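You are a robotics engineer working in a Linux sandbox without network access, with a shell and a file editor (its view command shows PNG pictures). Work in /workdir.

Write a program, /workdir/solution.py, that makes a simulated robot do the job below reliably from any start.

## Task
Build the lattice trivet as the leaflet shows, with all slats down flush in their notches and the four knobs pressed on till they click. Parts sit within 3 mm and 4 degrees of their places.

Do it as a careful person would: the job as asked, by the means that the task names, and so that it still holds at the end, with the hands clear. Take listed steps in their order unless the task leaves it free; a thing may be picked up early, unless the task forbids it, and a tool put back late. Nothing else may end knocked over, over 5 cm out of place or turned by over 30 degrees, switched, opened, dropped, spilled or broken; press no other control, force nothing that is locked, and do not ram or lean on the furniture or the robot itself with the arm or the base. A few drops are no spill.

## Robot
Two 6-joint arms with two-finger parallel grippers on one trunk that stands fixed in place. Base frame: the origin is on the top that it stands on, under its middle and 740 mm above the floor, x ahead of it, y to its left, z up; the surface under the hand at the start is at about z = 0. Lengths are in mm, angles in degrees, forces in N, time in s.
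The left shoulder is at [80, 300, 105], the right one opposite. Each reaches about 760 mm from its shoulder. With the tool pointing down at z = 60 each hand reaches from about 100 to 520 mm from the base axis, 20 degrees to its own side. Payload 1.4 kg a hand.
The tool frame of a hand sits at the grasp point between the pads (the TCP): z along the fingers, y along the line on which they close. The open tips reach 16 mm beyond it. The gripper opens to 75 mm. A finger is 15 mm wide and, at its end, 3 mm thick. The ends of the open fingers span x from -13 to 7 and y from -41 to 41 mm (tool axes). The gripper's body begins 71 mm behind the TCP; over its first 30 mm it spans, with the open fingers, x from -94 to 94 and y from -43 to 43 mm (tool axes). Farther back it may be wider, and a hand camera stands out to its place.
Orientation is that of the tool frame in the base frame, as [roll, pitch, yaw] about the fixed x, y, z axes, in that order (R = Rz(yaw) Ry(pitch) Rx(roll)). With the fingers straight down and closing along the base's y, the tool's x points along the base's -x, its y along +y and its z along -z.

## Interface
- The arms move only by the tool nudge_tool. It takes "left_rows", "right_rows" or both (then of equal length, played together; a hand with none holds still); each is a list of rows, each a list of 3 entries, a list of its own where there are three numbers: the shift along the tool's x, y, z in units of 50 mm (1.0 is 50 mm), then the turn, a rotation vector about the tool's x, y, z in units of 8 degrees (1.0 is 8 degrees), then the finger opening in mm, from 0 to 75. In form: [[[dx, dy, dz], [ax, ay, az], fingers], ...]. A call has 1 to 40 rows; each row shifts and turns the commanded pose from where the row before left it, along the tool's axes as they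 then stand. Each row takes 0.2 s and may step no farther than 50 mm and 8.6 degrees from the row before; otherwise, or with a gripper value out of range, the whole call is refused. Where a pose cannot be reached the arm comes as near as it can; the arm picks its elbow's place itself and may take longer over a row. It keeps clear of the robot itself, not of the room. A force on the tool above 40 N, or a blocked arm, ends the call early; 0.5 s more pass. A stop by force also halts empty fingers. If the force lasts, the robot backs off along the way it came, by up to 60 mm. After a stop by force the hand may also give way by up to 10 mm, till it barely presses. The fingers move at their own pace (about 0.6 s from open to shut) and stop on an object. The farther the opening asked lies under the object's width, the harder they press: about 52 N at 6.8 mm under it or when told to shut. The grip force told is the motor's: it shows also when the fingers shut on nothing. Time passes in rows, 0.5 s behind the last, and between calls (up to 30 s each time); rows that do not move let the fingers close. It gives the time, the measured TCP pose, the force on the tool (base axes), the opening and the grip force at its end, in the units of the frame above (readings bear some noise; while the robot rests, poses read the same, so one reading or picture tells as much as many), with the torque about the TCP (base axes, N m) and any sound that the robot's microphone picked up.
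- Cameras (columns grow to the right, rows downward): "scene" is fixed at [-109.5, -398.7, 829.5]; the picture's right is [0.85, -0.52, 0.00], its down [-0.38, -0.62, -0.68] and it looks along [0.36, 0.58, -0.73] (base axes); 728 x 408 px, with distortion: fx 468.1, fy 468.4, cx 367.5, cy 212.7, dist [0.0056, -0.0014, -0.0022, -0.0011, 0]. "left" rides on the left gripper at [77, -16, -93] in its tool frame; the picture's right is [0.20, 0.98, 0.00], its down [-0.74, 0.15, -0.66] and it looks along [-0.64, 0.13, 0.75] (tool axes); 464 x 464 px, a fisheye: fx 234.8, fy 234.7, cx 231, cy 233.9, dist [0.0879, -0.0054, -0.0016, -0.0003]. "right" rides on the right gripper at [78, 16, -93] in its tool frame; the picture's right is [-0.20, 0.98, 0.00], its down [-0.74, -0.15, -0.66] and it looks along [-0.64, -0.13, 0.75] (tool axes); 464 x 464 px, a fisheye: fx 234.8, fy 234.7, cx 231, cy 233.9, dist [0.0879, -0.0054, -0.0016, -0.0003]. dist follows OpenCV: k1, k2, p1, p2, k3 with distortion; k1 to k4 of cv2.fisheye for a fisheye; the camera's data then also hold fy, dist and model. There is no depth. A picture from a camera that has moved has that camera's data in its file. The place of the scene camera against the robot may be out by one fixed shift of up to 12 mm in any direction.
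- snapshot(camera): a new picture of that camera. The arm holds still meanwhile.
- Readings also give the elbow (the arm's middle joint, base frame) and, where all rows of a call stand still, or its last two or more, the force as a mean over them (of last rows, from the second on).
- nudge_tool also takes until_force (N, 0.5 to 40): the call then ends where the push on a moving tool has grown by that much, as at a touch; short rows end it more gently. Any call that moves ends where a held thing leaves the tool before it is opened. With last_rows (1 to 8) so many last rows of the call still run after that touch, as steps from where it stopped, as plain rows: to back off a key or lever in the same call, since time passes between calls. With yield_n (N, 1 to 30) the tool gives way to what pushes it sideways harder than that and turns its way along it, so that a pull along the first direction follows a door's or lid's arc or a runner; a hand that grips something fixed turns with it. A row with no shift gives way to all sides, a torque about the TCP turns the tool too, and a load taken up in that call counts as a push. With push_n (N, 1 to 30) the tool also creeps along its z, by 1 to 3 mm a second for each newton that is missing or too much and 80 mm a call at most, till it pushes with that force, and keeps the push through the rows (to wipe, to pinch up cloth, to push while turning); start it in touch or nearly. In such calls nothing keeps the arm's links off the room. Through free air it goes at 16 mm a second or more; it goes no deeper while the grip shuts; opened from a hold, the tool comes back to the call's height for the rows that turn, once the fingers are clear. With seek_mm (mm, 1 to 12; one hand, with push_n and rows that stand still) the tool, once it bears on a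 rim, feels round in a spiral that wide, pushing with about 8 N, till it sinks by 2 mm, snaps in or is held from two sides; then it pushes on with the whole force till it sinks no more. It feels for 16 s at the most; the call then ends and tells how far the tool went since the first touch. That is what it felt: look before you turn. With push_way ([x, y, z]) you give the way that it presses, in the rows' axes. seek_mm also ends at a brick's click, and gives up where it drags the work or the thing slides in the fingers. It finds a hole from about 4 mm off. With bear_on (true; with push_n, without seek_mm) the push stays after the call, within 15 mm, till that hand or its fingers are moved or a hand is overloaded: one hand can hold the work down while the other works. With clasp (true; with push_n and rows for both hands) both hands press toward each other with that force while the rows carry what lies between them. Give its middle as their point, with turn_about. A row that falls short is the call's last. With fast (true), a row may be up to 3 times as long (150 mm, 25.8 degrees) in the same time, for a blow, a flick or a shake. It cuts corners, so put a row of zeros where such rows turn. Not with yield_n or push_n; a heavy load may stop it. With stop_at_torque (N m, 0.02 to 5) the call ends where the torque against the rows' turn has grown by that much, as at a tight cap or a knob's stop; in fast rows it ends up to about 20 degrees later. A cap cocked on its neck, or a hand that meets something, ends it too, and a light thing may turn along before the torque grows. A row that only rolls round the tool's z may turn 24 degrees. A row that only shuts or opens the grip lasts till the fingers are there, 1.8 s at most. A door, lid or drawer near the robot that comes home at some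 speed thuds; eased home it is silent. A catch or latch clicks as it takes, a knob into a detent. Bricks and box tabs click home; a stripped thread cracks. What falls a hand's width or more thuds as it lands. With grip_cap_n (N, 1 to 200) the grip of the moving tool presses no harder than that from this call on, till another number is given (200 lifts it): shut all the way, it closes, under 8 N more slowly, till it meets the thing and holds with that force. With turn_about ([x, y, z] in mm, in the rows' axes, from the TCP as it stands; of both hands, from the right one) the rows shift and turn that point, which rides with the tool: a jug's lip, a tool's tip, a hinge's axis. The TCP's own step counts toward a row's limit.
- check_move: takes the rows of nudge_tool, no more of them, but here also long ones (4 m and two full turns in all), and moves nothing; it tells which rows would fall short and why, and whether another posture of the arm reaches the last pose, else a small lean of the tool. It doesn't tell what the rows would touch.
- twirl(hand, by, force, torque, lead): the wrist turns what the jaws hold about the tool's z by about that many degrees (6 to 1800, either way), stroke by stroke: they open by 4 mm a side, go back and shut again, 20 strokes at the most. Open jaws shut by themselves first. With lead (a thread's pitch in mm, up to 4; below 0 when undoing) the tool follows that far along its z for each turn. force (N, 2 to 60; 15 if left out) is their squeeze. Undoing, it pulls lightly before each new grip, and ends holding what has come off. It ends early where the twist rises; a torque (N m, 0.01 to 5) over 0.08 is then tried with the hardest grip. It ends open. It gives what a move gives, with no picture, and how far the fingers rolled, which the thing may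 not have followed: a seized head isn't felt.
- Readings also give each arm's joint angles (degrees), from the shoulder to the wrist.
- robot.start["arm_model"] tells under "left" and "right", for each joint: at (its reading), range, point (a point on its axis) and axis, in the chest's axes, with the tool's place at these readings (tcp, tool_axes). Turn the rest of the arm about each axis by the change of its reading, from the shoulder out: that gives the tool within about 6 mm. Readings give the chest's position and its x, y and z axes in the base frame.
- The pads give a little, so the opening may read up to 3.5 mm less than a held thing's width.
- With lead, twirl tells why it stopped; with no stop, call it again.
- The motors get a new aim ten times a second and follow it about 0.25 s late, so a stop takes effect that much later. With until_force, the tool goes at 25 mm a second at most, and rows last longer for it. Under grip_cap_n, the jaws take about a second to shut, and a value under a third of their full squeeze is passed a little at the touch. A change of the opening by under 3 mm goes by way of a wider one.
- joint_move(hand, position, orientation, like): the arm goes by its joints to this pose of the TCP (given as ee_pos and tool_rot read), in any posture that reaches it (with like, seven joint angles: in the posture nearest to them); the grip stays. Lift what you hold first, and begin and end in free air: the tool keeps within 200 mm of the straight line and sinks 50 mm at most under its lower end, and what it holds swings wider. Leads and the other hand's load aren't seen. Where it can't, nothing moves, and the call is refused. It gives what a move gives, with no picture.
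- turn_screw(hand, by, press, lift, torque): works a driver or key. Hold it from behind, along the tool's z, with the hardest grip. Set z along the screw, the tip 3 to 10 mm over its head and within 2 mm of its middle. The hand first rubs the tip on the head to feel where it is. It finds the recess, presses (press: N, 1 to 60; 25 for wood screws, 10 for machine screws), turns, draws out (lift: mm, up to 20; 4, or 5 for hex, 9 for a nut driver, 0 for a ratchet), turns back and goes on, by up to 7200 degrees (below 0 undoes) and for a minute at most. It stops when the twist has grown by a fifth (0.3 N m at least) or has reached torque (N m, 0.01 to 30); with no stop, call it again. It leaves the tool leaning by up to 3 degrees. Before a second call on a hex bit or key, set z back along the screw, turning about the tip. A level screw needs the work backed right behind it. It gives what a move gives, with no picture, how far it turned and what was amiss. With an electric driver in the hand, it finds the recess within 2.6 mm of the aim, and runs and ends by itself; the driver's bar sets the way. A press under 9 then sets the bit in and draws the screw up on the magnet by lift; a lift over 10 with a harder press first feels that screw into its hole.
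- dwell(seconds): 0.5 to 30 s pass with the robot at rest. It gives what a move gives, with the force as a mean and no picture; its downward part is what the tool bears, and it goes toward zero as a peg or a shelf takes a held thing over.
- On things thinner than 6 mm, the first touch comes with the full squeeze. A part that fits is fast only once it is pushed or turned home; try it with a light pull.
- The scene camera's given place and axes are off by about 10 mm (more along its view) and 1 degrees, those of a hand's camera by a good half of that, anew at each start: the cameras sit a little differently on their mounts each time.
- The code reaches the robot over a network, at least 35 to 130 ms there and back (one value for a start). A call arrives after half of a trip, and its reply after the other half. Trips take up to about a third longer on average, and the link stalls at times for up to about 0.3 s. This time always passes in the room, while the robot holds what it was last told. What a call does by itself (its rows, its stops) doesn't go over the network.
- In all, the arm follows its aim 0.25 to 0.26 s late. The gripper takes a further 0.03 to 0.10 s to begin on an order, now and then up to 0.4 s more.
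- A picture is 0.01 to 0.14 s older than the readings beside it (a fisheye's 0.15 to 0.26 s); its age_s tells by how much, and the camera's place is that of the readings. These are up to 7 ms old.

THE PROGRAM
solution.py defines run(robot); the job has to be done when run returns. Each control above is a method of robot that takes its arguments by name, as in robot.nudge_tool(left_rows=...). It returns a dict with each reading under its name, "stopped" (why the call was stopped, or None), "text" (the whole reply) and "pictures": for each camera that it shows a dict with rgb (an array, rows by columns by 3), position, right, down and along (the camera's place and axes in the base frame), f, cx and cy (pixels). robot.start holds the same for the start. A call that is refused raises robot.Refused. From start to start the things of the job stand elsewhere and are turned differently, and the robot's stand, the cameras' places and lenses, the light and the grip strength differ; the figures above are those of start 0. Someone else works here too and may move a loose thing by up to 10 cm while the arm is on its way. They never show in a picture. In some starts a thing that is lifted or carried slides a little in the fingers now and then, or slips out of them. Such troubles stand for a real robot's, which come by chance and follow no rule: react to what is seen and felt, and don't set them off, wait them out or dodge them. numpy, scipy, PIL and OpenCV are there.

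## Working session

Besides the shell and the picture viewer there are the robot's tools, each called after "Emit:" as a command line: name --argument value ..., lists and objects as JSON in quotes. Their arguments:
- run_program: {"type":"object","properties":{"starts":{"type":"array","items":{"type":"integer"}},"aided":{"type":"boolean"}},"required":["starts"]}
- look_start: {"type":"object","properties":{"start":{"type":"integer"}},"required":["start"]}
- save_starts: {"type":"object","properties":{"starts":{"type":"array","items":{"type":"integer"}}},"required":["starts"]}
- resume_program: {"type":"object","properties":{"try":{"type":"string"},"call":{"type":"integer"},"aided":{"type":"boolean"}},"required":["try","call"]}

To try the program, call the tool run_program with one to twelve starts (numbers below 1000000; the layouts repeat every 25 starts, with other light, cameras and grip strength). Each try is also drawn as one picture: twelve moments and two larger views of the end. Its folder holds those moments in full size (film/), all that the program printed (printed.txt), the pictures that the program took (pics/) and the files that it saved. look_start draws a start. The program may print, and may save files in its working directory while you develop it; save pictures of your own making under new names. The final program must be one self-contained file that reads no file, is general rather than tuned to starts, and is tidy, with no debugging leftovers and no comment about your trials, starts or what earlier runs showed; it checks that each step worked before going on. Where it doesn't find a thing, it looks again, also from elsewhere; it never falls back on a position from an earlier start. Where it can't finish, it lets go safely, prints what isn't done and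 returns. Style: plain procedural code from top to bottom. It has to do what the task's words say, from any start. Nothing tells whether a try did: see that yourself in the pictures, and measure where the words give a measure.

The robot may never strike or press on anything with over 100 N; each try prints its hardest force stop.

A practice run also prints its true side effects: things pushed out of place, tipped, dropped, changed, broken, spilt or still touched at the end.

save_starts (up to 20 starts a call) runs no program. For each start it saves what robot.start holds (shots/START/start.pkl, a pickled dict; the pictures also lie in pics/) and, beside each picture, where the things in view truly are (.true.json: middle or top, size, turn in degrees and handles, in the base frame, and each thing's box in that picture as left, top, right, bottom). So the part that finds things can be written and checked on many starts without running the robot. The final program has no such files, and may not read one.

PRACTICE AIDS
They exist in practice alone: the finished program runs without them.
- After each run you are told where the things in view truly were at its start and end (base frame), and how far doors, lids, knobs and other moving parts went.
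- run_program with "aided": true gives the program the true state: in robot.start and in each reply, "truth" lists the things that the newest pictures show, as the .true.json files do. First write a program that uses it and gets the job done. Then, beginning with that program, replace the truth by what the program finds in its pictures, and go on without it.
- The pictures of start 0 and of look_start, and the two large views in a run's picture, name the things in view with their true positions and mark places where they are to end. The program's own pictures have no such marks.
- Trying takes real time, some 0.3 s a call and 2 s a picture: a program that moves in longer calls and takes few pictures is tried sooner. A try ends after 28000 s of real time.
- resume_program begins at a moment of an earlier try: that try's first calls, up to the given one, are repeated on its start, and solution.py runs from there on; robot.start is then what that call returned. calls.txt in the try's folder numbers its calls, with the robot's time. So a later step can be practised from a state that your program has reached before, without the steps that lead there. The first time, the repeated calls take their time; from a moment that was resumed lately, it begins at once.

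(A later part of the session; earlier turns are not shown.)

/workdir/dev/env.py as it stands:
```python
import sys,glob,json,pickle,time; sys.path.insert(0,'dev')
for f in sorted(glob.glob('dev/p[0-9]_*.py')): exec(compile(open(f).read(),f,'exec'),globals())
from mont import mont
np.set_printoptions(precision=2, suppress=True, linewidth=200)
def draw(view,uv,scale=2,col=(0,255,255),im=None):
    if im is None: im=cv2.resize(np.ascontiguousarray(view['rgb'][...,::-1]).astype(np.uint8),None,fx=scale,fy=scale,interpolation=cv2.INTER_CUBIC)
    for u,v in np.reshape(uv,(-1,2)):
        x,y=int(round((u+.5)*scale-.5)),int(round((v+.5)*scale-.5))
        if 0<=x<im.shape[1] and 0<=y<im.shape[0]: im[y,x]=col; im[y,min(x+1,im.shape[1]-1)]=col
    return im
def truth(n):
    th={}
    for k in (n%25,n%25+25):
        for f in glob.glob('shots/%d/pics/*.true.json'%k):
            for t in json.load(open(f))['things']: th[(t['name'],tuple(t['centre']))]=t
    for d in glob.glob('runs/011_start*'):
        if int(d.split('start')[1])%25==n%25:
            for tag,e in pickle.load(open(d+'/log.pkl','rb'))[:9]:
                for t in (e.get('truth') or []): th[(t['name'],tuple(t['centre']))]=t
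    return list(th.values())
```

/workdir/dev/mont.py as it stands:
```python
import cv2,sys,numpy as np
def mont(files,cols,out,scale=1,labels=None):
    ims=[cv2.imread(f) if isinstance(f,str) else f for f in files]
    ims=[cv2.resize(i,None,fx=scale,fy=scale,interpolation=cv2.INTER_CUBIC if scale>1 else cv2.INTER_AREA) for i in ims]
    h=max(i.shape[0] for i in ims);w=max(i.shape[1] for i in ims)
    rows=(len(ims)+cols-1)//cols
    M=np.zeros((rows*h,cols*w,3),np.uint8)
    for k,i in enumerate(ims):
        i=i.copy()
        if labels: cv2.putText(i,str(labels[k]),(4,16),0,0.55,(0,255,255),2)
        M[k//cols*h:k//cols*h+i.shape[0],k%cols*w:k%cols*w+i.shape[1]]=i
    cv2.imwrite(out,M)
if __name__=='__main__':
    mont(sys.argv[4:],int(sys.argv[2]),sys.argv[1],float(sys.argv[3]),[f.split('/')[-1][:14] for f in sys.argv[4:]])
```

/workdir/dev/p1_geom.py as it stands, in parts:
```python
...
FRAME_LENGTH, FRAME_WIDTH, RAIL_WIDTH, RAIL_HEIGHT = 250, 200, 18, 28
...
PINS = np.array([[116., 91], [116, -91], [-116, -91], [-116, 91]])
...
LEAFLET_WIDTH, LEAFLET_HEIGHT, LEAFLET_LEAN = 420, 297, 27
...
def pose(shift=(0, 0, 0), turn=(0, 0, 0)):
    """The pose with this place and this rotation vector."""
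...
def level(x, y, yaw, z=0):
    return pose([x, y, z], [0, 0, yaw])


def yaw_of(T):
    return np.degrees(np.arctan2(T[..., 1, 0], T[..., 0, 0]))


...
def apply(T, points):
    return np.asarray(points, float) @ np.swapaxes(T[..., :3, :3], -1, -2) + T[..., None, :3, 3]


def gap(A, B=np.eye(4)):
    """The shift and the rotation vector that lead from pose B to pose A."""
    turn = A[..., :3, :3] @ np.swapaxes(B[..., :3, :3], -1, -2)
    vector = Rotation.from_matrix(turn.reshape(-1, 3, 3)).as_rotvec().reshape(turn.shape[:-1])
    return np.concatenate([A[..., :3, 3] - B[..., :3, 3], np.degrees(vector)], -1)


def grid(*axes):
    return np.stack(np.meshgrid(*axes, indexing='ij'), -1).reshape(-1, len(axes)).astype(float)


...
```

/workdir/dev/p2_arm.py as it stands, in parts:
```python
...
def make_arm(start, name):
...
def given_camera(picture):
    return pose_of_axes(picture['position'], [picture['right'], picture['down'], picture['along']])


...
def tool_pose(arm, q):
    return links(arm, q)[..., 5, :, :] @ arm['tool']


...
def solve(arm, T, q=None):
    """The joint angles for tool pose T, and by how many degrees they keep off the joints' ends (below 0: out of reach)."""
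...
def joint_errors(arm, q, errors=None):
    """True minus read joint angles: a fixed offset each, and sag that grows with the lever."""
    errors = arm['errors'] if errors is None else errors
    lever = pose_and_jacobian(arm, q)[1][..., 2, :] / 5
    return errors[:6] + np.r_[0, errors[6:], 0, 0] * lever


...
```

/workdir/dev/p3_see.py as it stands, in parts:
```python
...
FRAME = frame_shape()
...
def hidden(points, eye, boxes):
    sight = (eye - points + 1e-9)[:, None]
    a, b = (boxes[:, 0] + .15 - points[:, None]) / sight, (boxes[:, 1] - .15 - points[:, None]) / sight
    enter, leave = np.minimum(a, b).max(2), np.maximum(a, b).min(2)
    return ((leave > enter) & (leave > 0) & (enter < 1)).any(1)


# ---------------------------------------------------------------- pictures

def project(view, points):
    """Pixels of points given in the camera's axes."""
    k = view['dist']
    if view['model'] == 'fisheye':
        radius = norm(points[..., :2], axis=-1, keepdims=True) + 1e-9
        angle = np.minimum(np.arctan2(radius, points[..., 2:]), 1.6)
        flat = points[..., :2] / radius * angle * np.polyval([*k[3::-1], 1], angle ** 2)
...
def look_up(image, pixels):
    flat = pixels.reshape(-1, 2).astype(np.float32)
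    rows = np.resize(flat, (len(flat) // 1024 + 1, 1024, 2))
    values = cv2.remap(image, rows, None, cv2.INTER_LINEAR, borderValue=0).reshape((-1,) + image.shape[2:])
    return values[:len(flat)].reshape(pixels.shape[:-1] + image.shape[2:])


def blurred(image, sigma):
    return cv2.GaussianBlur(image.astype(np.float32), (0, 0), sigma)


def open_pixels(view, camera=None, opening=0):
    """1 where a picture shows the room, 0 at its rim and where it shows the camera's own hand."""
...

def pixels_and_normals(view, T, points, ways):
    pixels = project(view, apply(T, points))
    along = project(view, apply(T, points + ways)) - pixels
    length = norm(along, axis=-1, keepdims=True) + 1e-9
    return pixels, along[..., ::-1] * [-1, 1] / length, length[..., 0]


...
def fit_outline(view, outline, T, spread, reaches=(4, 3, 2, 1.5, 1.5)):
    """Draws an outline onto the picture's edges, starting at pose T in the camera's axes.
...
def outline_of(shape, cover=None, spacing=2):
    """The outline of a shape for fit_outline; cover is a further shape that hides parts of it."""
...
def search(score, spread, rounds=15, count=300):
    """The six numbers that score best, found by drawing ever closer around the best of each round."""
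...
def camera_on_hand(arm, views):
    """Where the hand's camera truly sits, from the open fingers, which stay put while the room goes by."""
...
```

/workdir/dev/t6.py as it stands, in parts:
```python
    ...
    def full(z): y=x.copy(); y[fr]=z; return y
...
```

View /workdir/dev/a.png

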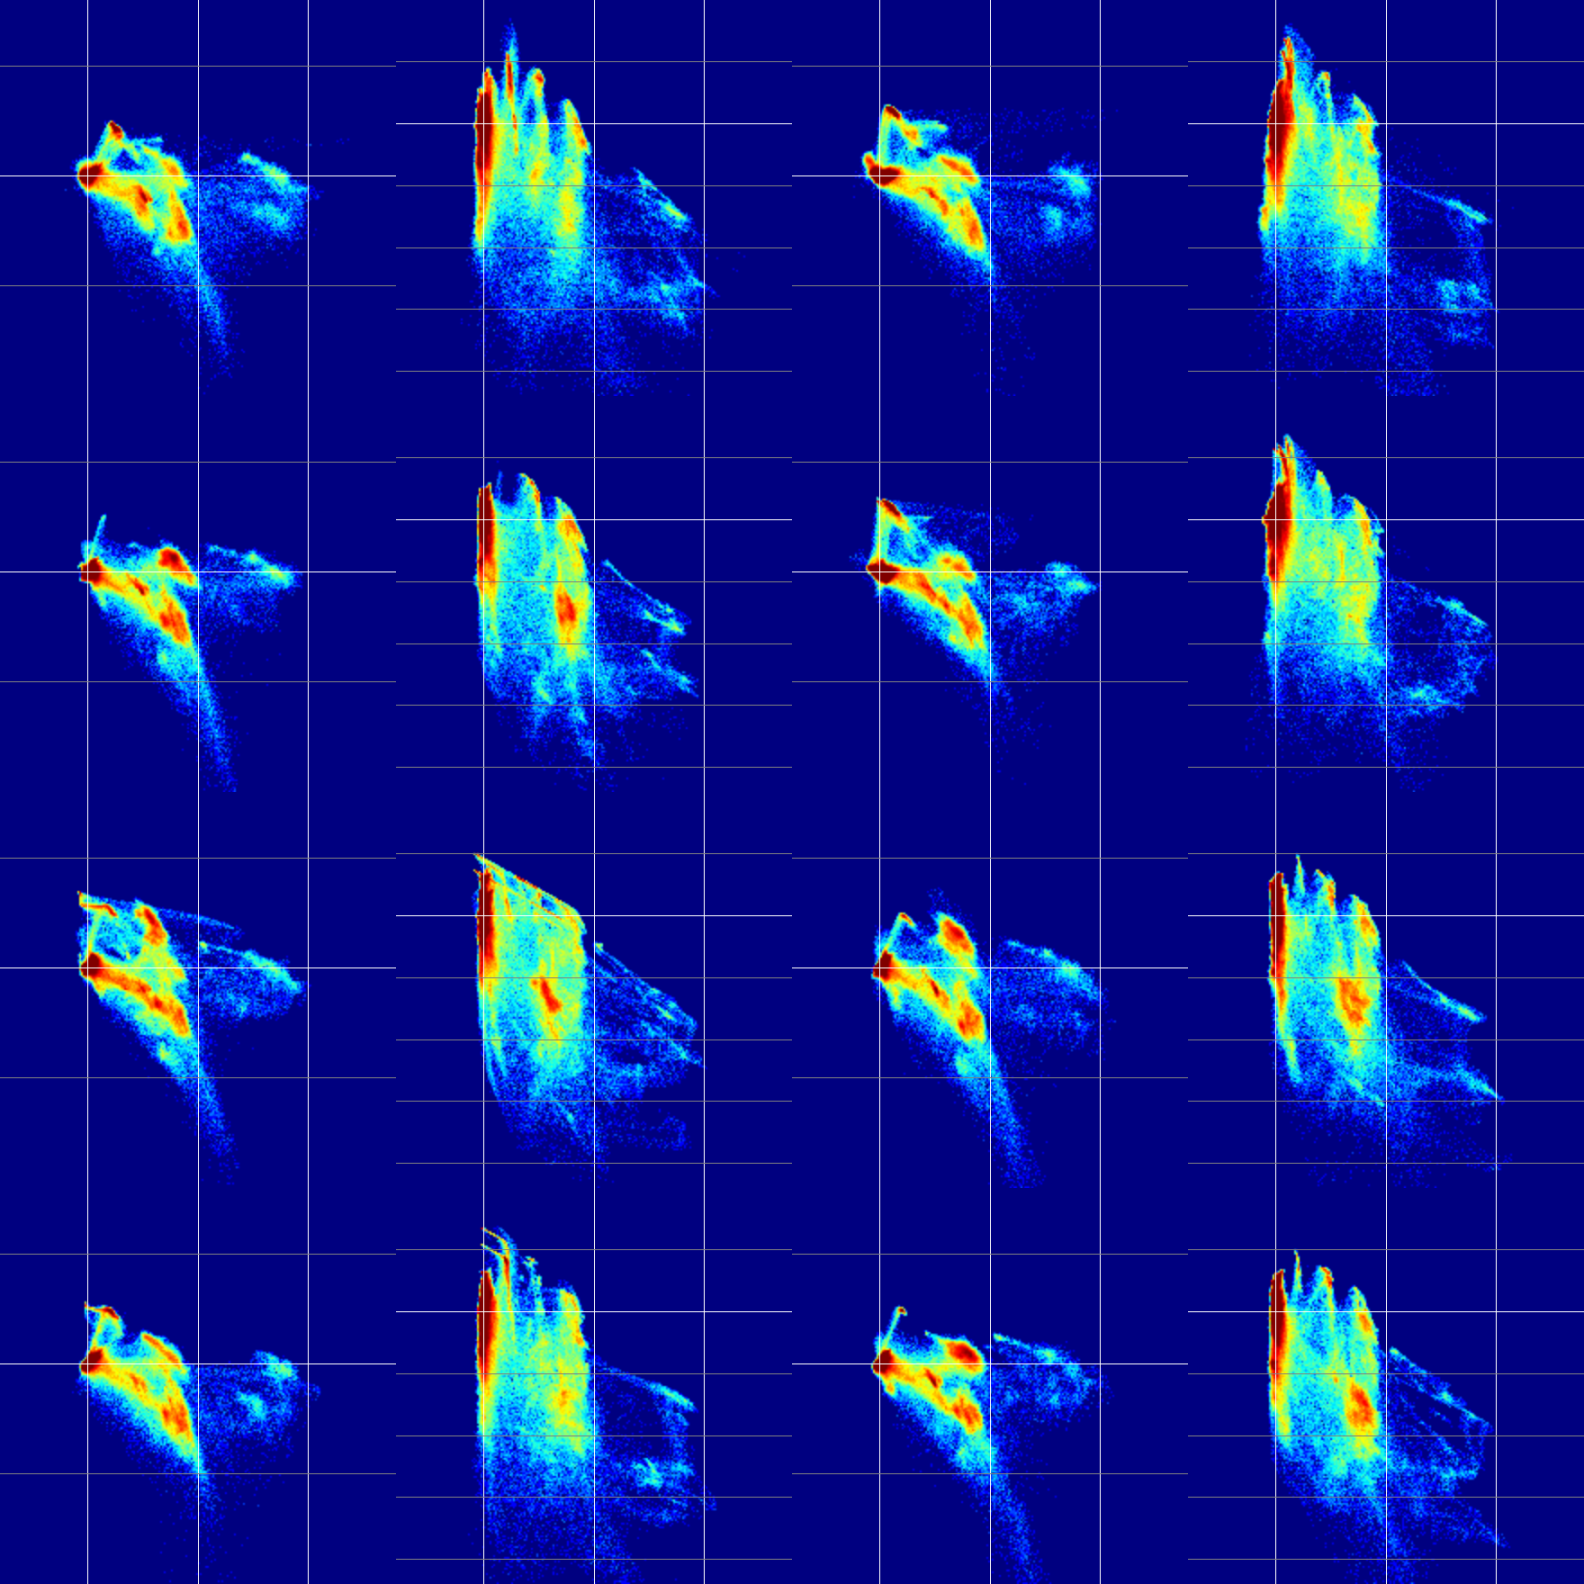

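```bash
cd /workdir; python3 - <<'E'
s=open('dev/p3_see.py').read()
s=s.replace('''def pixels_and_normals(''','''def colour_classes(view):
    """For each pixel, how well it matches each of COLOURS, and how much brighter it is than the table."""
    light = np.log(blurred(view['rgb'], .6) + 4)
    hue = light[..., ::2] - light[..., 1:2]
    table = (view['open'] > 0) & (hue[..., 0] < .2) & (hue[..., 1] < -.1) & (light[..., 1] > 3.5)
    if table.sum() < 200:
        return np.zeros(hue.shape[:2] + (len(COLOURS),), np.float32), light[..., 1] * 0
    hue = hue - np.median(hue[table], 0)
    misses = [(((hue - middle) / [across, .1]) ** 2).sum(-1) / 2 for *middle, across in COLOURS.values()]
    match = np.exp(-np.stack(misses, -1)) * view['open'][..., None]
    return (match / (match.sum(-1, keepdims=True) + .02)).astype(np.float32), light[..., 1] - np.median(light[..., 1][table])


def pixels_and_normals(''')
s=s.replace('''# ---------------------------------------------------------------- pictures
''','''# ---------------------------------------------------------------- pictures

# log(red / green) and log(blue / green) against those of the table, and the spread of the first
COLOURS = {'table': (0, 0, .07), 'knob': (.08, .25, .07), 'pale': (.23, -.1, .06),
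           'frame': (.41, -.27, .08), 'long': (.37, .07, .08), 'red': (.82, -.02, .16)}
CHANNEL = {name: i for i, name in enumerate(COLOURS)}

''')
open('dev/p3_see.py','w').write(s)
E
cat > dev/p5_find.py <<'E'
# ---------------------------------------------------------------- finding things

CELL = 2.5
SHEET = pose(turn=[0, LEAFLET_LEAN, 0])


def make_view(picture, arm=None):
    view = dict(picture, pose=given_camera(picture), arm=arm)
    if arm:
        view['opening'] = arm['width']
        view['read q'] = solve(arm, view['pose'] @ inv(arm['given camera']), arm['read q'])[0]
    develop(view)
    return view


def develop(view):
    """Works out what depends on the calibration."""
    arm = view['arm']
    view['open'] = open_pixels(view, arm['camera'], view['opening']) if arm else open_pixels(view)
    view['classes'], view['bright'] = colour_classes(view)
    if arm:
        view['pose'] = camera_pose(view, arm['errors'])


def camera_pose(view, errors):
    arm = view['arm']
    return tool_pose(arm, view['read q'] + joint_errors(arm, view['read q'], errors)) @ arm['camera']


def pixels_of(view, points):
    return project(view, apply(inv(view['pose']), points))


def find_leaflet(views):
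    """The pose of the middle of the leaflet's lower edge, x pointing behind it: white inside its rim, not outside."""
    def rim(inset):
        half, top = LEAFLET_WIDTH / 2 - inset, LEAFLET_HEIGHT - inset
        return np.vstack([grid([0], np.linspace(-half, half, 9), [inset, top]),
                          grid([0], [-half, half], np.linspace(inset, top, 6)[1:-1])])

    def score(places, margin):
        points = apply(SHEET, np.vstack([rim(margin), rim(-margin)]))
        sunk = points[:, 2] < 0
        points[sunk] = points[sunk] * [0, 1, 0] - [margin, 0, 0]
        points = apply(pose(places * [1, 1, 0], places * [0, 0, 1]), points)
        total = 0
        for view, white in zip(views, whites):
            inner, outer = np.split(look_up(blurred(white, margin / 8), pixels_of(view, points)), 2, 1)
            total = total + (inner - outer).sum(1)
        return total

    whites = [view['classes'][..., CHANNEL['knob']] * np.clip(view['bright'] * 4 + 1.2, 0, 1) for view in views]
    places = grid(np.arange(200, 760, 24), np.arange(-400, 700, 30), np.arange(-84, 85, 7))
    places = places[np.argsort(-score(places, 22))[:12]]
    places = (places[:, None] + grid(*[np.arange(-12, 13, 6)] * 2, np.arange(-4, 5, 2))).reshape(-1, 3)
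    places = places[np.argmax(score(places, 10))] + grid(*[np.arange(-8, 9, 2)] * 2, np.arange(-3, 3.1, .75))
    scores = score(places, 6)
    return level(*places[np.argmax(scores)]), scores.max()


def top_map(cell, views, height, low, high):
    """The colour classes on a level plane as seen from above, and the place of each of its cells."""
    xs, ys = np.arange(low[0], high[0], CELL), np.arange(low[1], high[1], CELL)
    points = grid(xs, ys, [height])
    total, weights = 0, 1e-4
    for view in views:
        sight = view['pose'][:3, 3] - points
        pixels = pixels_of(view, points)
        weight = look_up(view['open'], pixels) * np.clip(sight[:, 2] / norm(sight, axis=1), 0, 1) ** 4
        to_sheet = inv(cell['leaflet'] @ SHEET)
        sheet = np.array([[[-3, -LEAFLET_WIDTH / 2 - 6, -25], [40, LEAFLET_WIDTH / 2 + 6, LEAFLET_HEIGHT + 6]]])
        weight *= ~hidden(apply(to_sheet, points), (to_sheet @ view['pose'])[:3, 3], sheet)
        total = total + look_up(view['classes'], pixels) * weight[:, None]
        weights = weights + weight[:, None]
    return (total / weights).reshape(len(xs), len(ys), -1).astype(np.float32), points.reshape(len(xs), len(ys), 3)


def best_matches(plane, template, size, yaws):
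    """For each cell of a map, the best match of template(along, across) and its yaw."""
    offsets = np.arange(-(size // CELL), size // CELL + 1) * CELL
    x, y = np.meshgrid(offsets, offsets, indexing='ij')
    best, best_yaw = np.full(plane.shape, -1.), np.zeros(plane.shape)
    for yaw in yaws:
        c, s = np.cos(np.radians(yaw)), np.sin(np.radians(yaw))
        kernel = template(abs(c * x + s * y), abs(c * y - s * x))
        match = cv2.filter2D(plane, -1, kernel / kernel.clip(0).sum(), borderType=cv2.BORDER_CONSTANT)
        best_yaw[match > best] = yaw
        best = np.maximum(best, match)
    return best, best_yaw


def find_frame(cell, views):
    def rails(along, across):
        outward = np.maximum(along - PINS[0, 0], across - PINS[0, 1])
        return 1.5 * (abs(outward) < 10) - .5 * (abs(outward) < 28)

    classes, points = top_map(cell, views, RAIL_HEIGHT - 4, (-50, -250), (700, 700))
    match, yaws = best_matches(classes[..., CHANNEL['frame']], rails, 190, np.arange(0, 180, 4))
    best = np.unravel_index(np.argmax(match), match.shape)
    return level(*points[best][:2], yaws[best])


def frame_by_colour(view, T, spread):
    """Moves the frame's pose in the camera's axes until its rails cover the frame's colour."""
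    points = grid(np.arange(-140, 141, 4), np.arange(-115, 116, 4), [RAIL_HEIGHT - .5])
    on_rail = ((points[:, None] > FRAME['boxes'][:, 0]) & (points[:, None] < FRAME['boxes'][:, 1])).all(2).any(1)
    eye = inv(T)[:3, 3]
    on_table = eye + (points - eye) * eye[2] / (eye[2] - RAIL_HEIGHT + .5)
    beside = (abs(points[:, :2]) > [92, 67]).any(1) & ~hidden(on_table, eye, FRAME['boxes'])
    points, weights = apply(T, points[on_rail | beside]), np.where(on_rail, 1, -.5)[on_rail | beside]
    colour = 2 * view['classes'][..., CHANNEL['frame']] - view['open']
    planes = [blurred(colour, sigma) for sigma in (5, 3, 1.5)]

    def score(draws, progress):
        moved = apply(pose(draws[:, :3], draws[:, 3:]), points)
        return look_up(planes[int(progress * 3)], project(view, moved)) @ weights
    change = search(score, spread)
    return pose(change[:3], change[3:]) @ T


def calibrate(arm, views, frame):
    """Fits the arm's joint errors to views of the resting frame; returns the frame's pose and how many views agree."""
    seen = []
    for view in views:
        T = inv(view['pose']) @ frame
        if look_up(view['open'], project(view, apply(T, FRAME['edges'][:, 0]))).mean() > .4:
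            T = frame_by_colour(view, T, [8, 8, 8, 3, 3, 3])
            T, hits, share = fit_outline(view, outline_of(FRAME), T, [9, 9, 9, 3, 3, 3])
            if share > .45 and hits > 300:
                seen.append((view, T))

    def misses(x):
        place = frame @ level(*x[9:])
        gaps = [gap(camera_pose(view, x[:9]), place @ inv(T)) * [1, 1, 1, 3, 3, 3] for view, T in seen]
        return np.concatenate([*gaps, x[:9] / [1, 2, 2, 2, 2, 2, 1.5, 1.5, 1.5], x[9:] / 20])
    best = least_squares(misses, np.r_[arm['errors'], 0, 0, 0], loss='soft_l1', f_scale=2)
    arm['errors'] = best.x[:9]
    for view in views:
        view['pose'] = camera_pose(view, arm['errors'])
    return frame @ level(*best.x[9:]), len(seen), best.fun


E
cat > dev/t9.py <<'E'
exec(open('dev/env.py').read())
ims=[]
for k in range(40):
    s=pickle.load(open('shots/%d/start.pkl'%k,'rb')); A={h:make_arm(s,h) for h in('left','right')}
    V=[make_view(s['pictures']['scene'])]+[make_view(s['pictures'][h],A[h]) for h in A]
    t=time.time(); T,sc=find_leaflet(V); T1,sc1=find_leaflet(V[:1]); c=T@level(96.5,0,0)
    tr=[(t_['centre'],t_['yaw']+90) for t_ in truth(k) if t_['name']=='leaflet']
    print(k,c[:2,3],yaw_of(T),round(sc,1),'|',gap(T1,T)[[0,1,5]],round(sc1,1),tr[:1],round(time.time()-t,1))
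    P=apply(T@SHEET,np.vstack([grid([0],np.linspace(-210,210,90),[0,297]),grid([0],[-210,210],np.linspace(0,297,60))]))
    if k<20: ims.append(draw(V[0],pixels_of(V[0],P),1,(0,0,255)))
mont(ims,4,'dev/a.png',.65)
E
python3 dev/t9.py
```

```text
0 [551.18 109.93] 9.5 17.7 | [0.  4.  0.5] 12.5 [([548.0, 110.0, 133.0], 10.0)] 1.9
1 [595.57  78.6 ] -36.5 15.0 | [-4.    6.    2.25] 14.1 [] 1.7
2 [603.82  46.94] -36.25000000000001 14.1 | [-2. -4.  0.] 13.0 [] 1.5
3 [584.48 124.11] 1.25 17.4 | [-2.  -6.   1.5] 16.7 [] 1.3
4 [590.99 -40.73] -39.0 14.9 | [ 0.    2.   -0.75] 13.2 [] 1.8
5 [574.48 131.89] -1.25 18.6 | [-2.   -2.    0.75] 17.8 [([540.0, 119.0, 133.0], -2.0)] 1.5
6 [596.49 239.26] 0.7500000000000001 16.8 | [0. 0. 0.] 16.1 [] 1.6
7 [516.43 327.79] 2.25 17.5 | [2.   0.   0.75] 17.6 [] 1.8
8 [576.44 253.37] 2.0 15.1 | [2. 0. 0.] 14.6 [] 1.6
9 [567.83  50.66] -6.749999999999999 13.3 | [ 0.    0.   -0.25] 12.9 [([544.0, 45.0, 133.0], -9.0)] 1.5
10 [563.83 194.53] 13.500000000000002 10.1 | [6.   2.   0.75] 10.1 [([534.0, 200.0, 133.0], 12.0)] 1.6
11 [503.78 198.24] -7.0 16.2 | [0. 0. 0.] 16.2 [] 1.6
12 [536.37 330.95] -3.0000000000000004 18.0 | [0. 0. 0.] 18.0 [] 1.6
13 [ 513.71 -124.57] -42.0 19.2 | [ 10. -18.  -2.] 11.5 [] 1.7
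14 [550.39 199.94] -12.0 14.4 | [ 0. -2.  0.] 14.2 [] 1.5
15 [547.03 230.76] 9.999999999999998 19.4 | [0. 0. 0.] 19.4 [] 1.5
16 [605.71  23.43] -42.0 15.0 | [ 0. -2.  0.] 14.3 [] 1.5
17 [504.48 238.11] 1.25 17.1 | [0. 0. 0.] 17.1 [] 1.8
18 [528.37   0.95] -3.0000000000000004 16.8 | [0. 0. 0.] 12.1 [] 1.7
19 [604.48 153.89] -1.25 15.4 | [  2.  -14.    0.5] 13.4 [] 1.4
20 [ 481.71 -110.57] -42.0 15.4 | [-8. 28.  0.] 15.2 [] 1.9
21 [546.43 215.79] 2.25 14.5 | [ 0.    0.   -0.25] 11.3 [([540.0, 188.0, 133.0], 1.0)] 1.8
22 [574.    39.57] -43.5 12.8 | [0. 0. 0.] 13.6 [] 1.8
23 [582.32  -2.38] -35.75 19.0 | [16.   -6.   -4.25] 12.9 [] 1.5
24 [543.19 -45.15] -47.5 17.0 | [2. 4. 0.] 15.5 [] 1.2
25 [539.67  92.6 ] 7.499999999999999 15.5 | [48.   12.    1.75] 13.9 [([548.0, 110.0, 133.0], 10.0)] 1.4
26 [592.56  71.96] -35.49999999999999 16.3 | [ 0.  2. -1.] 15.7 [] 1.3
27 [632.81  21.59] -37.25000000000001 18.7 | [-8. 10.  1.] 14.9 [] 1.5
28 [570.49 114.74] -0.7500000000000001 20.9 | [ 2.   -2.    0.75] 18.9 [] 1.2
29 [581.78  -9.74] -38.24999999999999 15.0 | [ 2.    2.   -0.75] 15.7 [] 1.4
30 [568.29  99.69] -3.7499999999999996 11.9 | [-2.    2.   -0.75] 11.4 [([540.0, 119.0, 133.0], -2.0)] 1.2
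31 [564.44 263.37] 2.0 16.1 | [0. 0. 0.] 16.1 [] 1.6
32 [516.39 340.63] 2.7499999999999996 15.2 | [0. 0. 0.] 14.5 [] 1.4
33 [554.44 247.37] 2.0 15.8 | [0. 0. 0.] 15.8 [] 1.1
34 [554.96  36.83] -10.25 15.3 | [  0. -10.   2.] 16.2 [([544.0, 45.0, 133.0], -9.0)] 1.5
35 [560.56 187.24] 11.5 12.6 | [ 0.    0.   -0.25] 12.8 [([534.0, 200.0, 133.0], 12.0)] 1.2
36 [540.01 212.33] -5.750000000000001 17.4 | [0. 0. 0.] 17.3 [] 1.3
37 [534.32 346.11] -3.5 13.2 | [0. 0. 0.] 13.2 [] 1.2
38 [ 530.55 -123.63] -41.25 19.2 | [-14.   8.  -2.] 13.2 [] 1.3
39 [554.48 192.35] -11.749999999999998 14.1 | [-16.   -6.   -1.5] 14.5 [] 1.4
```

View /workdir/dev/a.png

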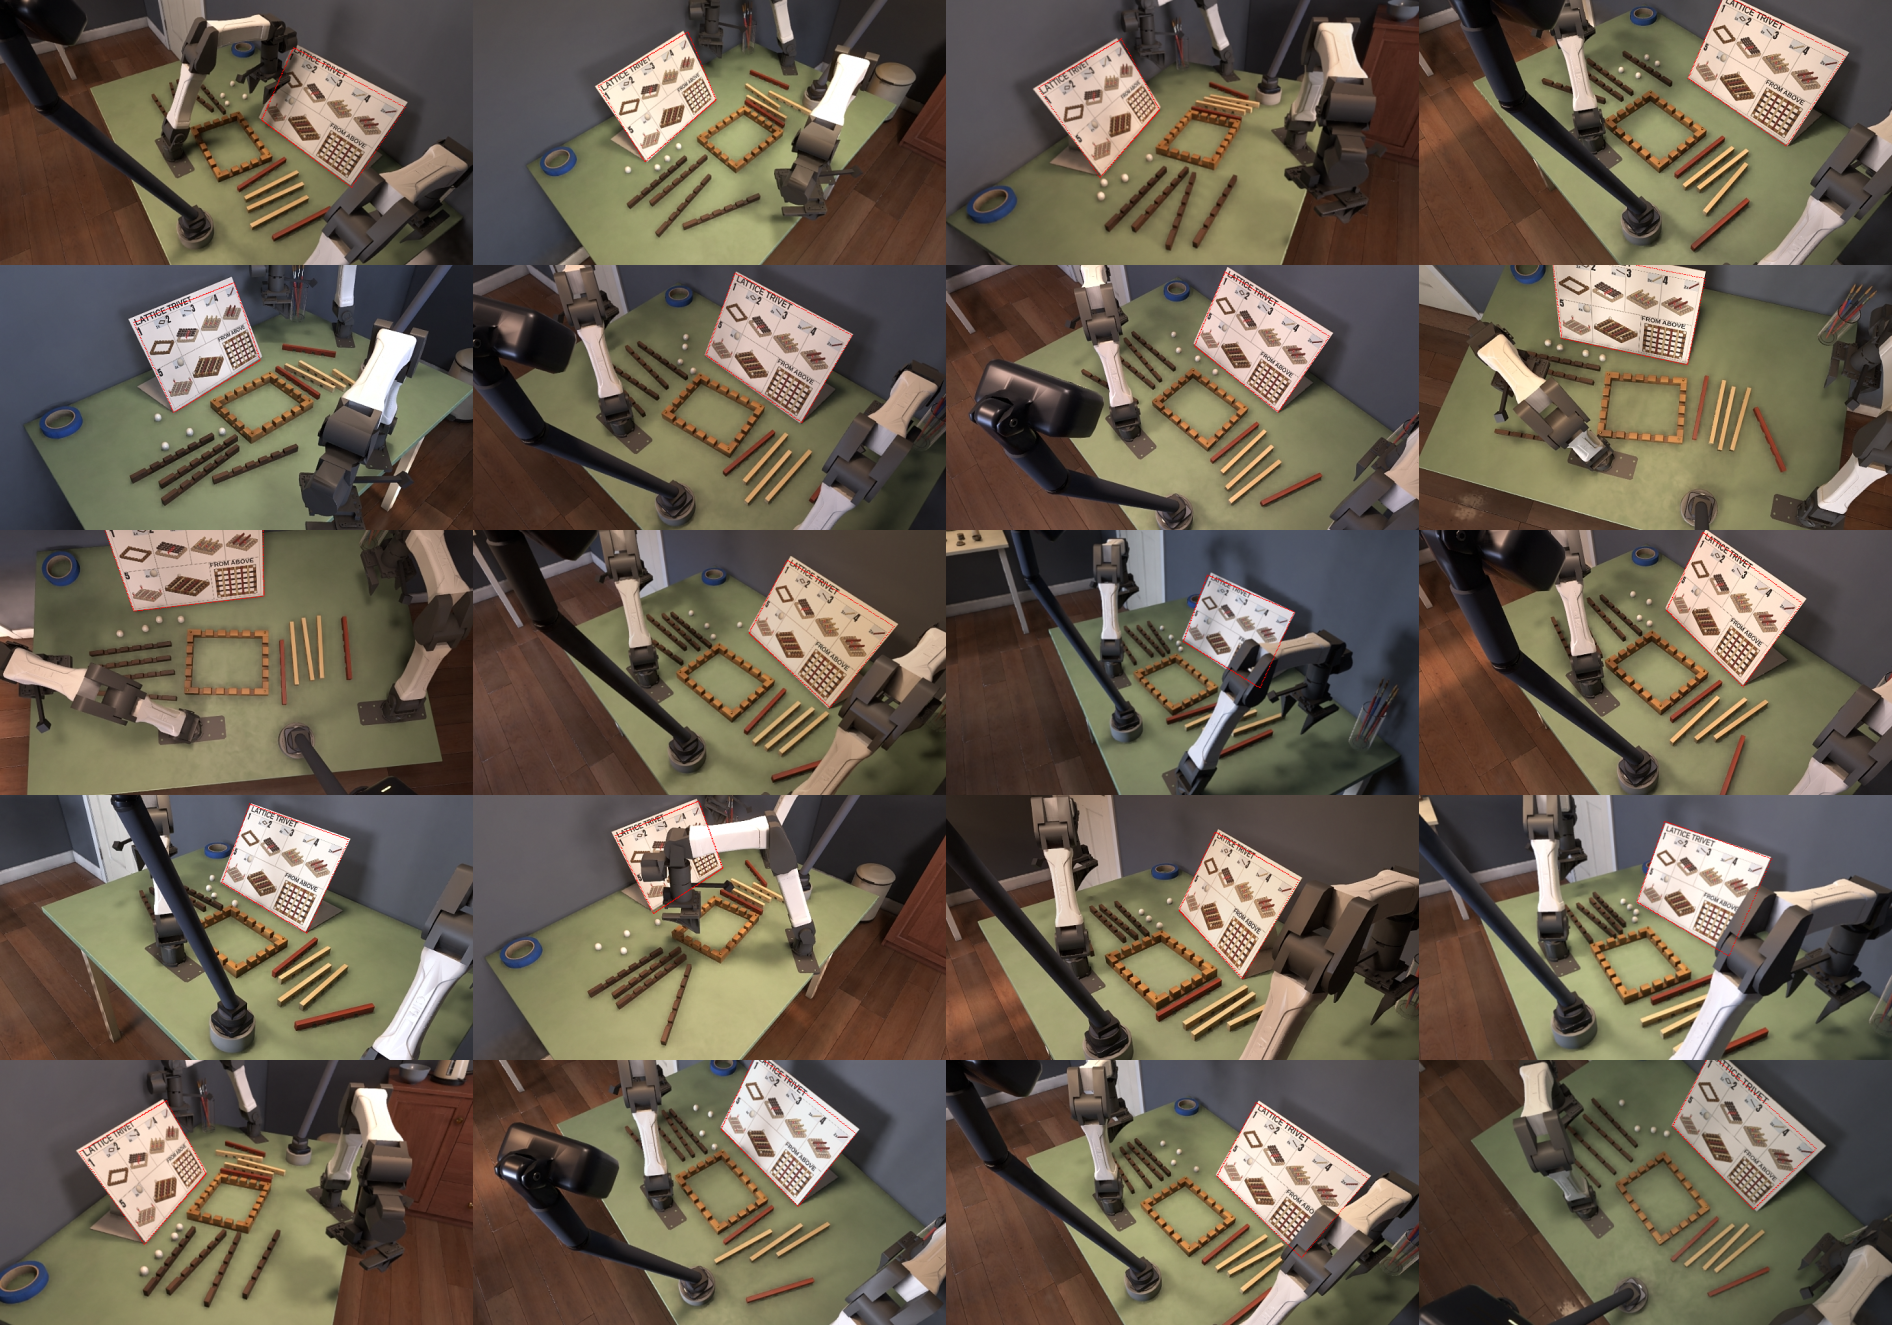

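```bash
cd /workdir; cat > dev/t10.py <<'E'
exec(open('dev/env.py').read())
ims=[]; out={}
for d in sorted(glob.glob('runs/011_*')):
    n=int(d.split('start')[1]); L=pickle.load(open(d+'/log.pkl','rb')); s=L[0][1]['s']; A=make_arm(s,'left'); t=time.time()
    cell={'leaflet':find_leaflet([make_view(s['pictures']['scene'])])[0]}
    E=[e for t_,e in L if t_=='pic' and e['arm']=='left']; A['camera'],_=camera_on_hand(A,[e['pic'] for e in E]); V=[]
    for e in E: A['read q']=e['q']; V.append(make_view(e['pic'],A))
    F0=find_frame(cell,V); t1=time.time(); F,k,fun=calibrate(A,V,F0); t2=time.time(); cell['frame']=F
    tr=[t_ for t_ in truth(n) if t_['name']=='trivet frame'][0]
    cell['leaflet'],sc=find_leaflet(V); c=cell['leaflet']@level(96.5,0,0)
    print(n,'F0',F0[:2,3],yaw_of(F0).round(),'F',F[:2,3],yaw_of(F).round(1),tr['centre'],tr['yaw'],k,'err',A['errors'],'res',fun[:-12].reshape(-1,6).std(0),round(t1-t,1),round(t2-t1,1))
    print('    leaflet',c[:2,3],yaw_of(c).round(1),sc,[(t_['centre'],t_['yaw']+90) for t_ in truth(n) if t_['name']=='leaflet'][:1])
    C,P=top_map(cell,V,20,(-50,-330),(800,760))
    im=(C@np.array([[60,90,60],[255,255,255],[0,255,255],[0,128,255],[255,0,0],[0,0,255]],np.float32)).astype(np.uint8)[::-1,::-1]
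    ims.append(np.ascontiguousarray(im)); out[n]=(cell,A,V)
pickle.dump(out,open('dev/cal.pkl','wb'))
mont(ims,4,'dev/a.png',1.1)
E
python3 dev/t10.py
```

```text
0 F0 [250.  237.5] 88.0 F [246.14 225.57] 84.9 [246.0, 233.0, 18.0] -95.0 3 err [-0.11  0.19 -0.22 -0.   -2.28  3.06 -0.12  0.17 -0.04] res [0.17 0.4  0.98 0.92 0.26 0.27] 4.4 9.3
    leaflet [550.88 103.59] 10.5 22.561375 [([548.0, 110.0, 133.0], 10.0)]
110 F0 [237.5 135. ] 100.0 F [232.48 130.13] 99.5 [235.0, 132.0, 18.0] -80.0 3 err [-0.07 -0.01  0.07  0.29 -1.23  1.4  -0.07 -0.07  0.02] res [0.06 0.07 0.89 0.29 0.44 0.15] 3.4 9.0
    leaflet [532.48 197.65] 11.7 33.25618 [([534.0, 200.0, 133.0], 12.0)]
13 F0 [330.  192.5] 56.0 F [339.25 198.86] 53.3 [335.0, 194.0, 18.0] -127.0 4 err [ 0.1   0.49 -0.86  0.22  2.07 -2.96 -0.04  0.28  0.03] res [0.3  0.45 1.02 1.3  0.38 0.41] 4.0 13.4
    leaflet [ 507.71 -124.57] -42.0 18.344044 []
21 F0 [282.5 117.5] 92.0 F [297.36 131.45] 88.3 [296.0, 124.0, 18.0] -92.0 3 err [ 0.23  0.3  -0.3   0.15  2.73 -4.11  0.03  0.04 -0.  ] res [0.29 0.15 0.82 1.07 0.19 0.2 ] 4.0 9.2
    leaflet [540.44 199.37] 2.0 29.052975 [([540.0, 188.0, 133.0], 1.0)]
22 F0 [342.5 195. ] 52.0 F [334.32 203.26] 49.6 [343.0, 202.0, 18.0] -131.0 4 err [ 0.06  0.11 -0.13  2.12  0.51 -2.57 -0.18  0.02  0.16] res [0.33 0.31 1.84 0.89 0.51 0.15] 3.9 11.0
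    leaflet [550.    71.57] -43.5 22.714993 []
224 F0 [365.  167.5] 44.0 F [366.11 175.08] 44.0 [372.0, 172.0, 18.0] -136.0 4 err [ 0.11  0.45 -0.73  2.24  1.17 -1.98 -0.37  0.24  0.17] res [0.45 0.38 1.24 0.71 0.56 0.55] 3.2 10.5
    leaflet [527.42 -27.03] -44.0 21.593622 []
305 F0 [287.5 122.5] 100.0 F [272.44 130.42] 98.7 [283.0, 131.0, 18.0] -81.0 3 err [-0.04  0.31 -0.04  2.8  -0.57 -1.12 -0.29  0.08  0.19] res [0.25 0.07 0.89 0.59 0.27 0.06] 3.4 8.1
    leaflet [530.48 117.89] -1.2 23.752865 [([540.0, 119.0, 133.0], -2.0)]
420 F0 [382.5 160. ] 48.0 F [386.08 163.29] 45.1 [387.0, 161.0, 18.0] -135.0 4 err [ 0.06 -0.   -0.15  0.45  1.02 -1.64  0.01 -0.01  0.05] res [0.14 0.3  1.09 0.92 0.18 0.14] 3.0 8.4
    leaflet [ 481.92 -102.03] -40.0 20.157488 []
```

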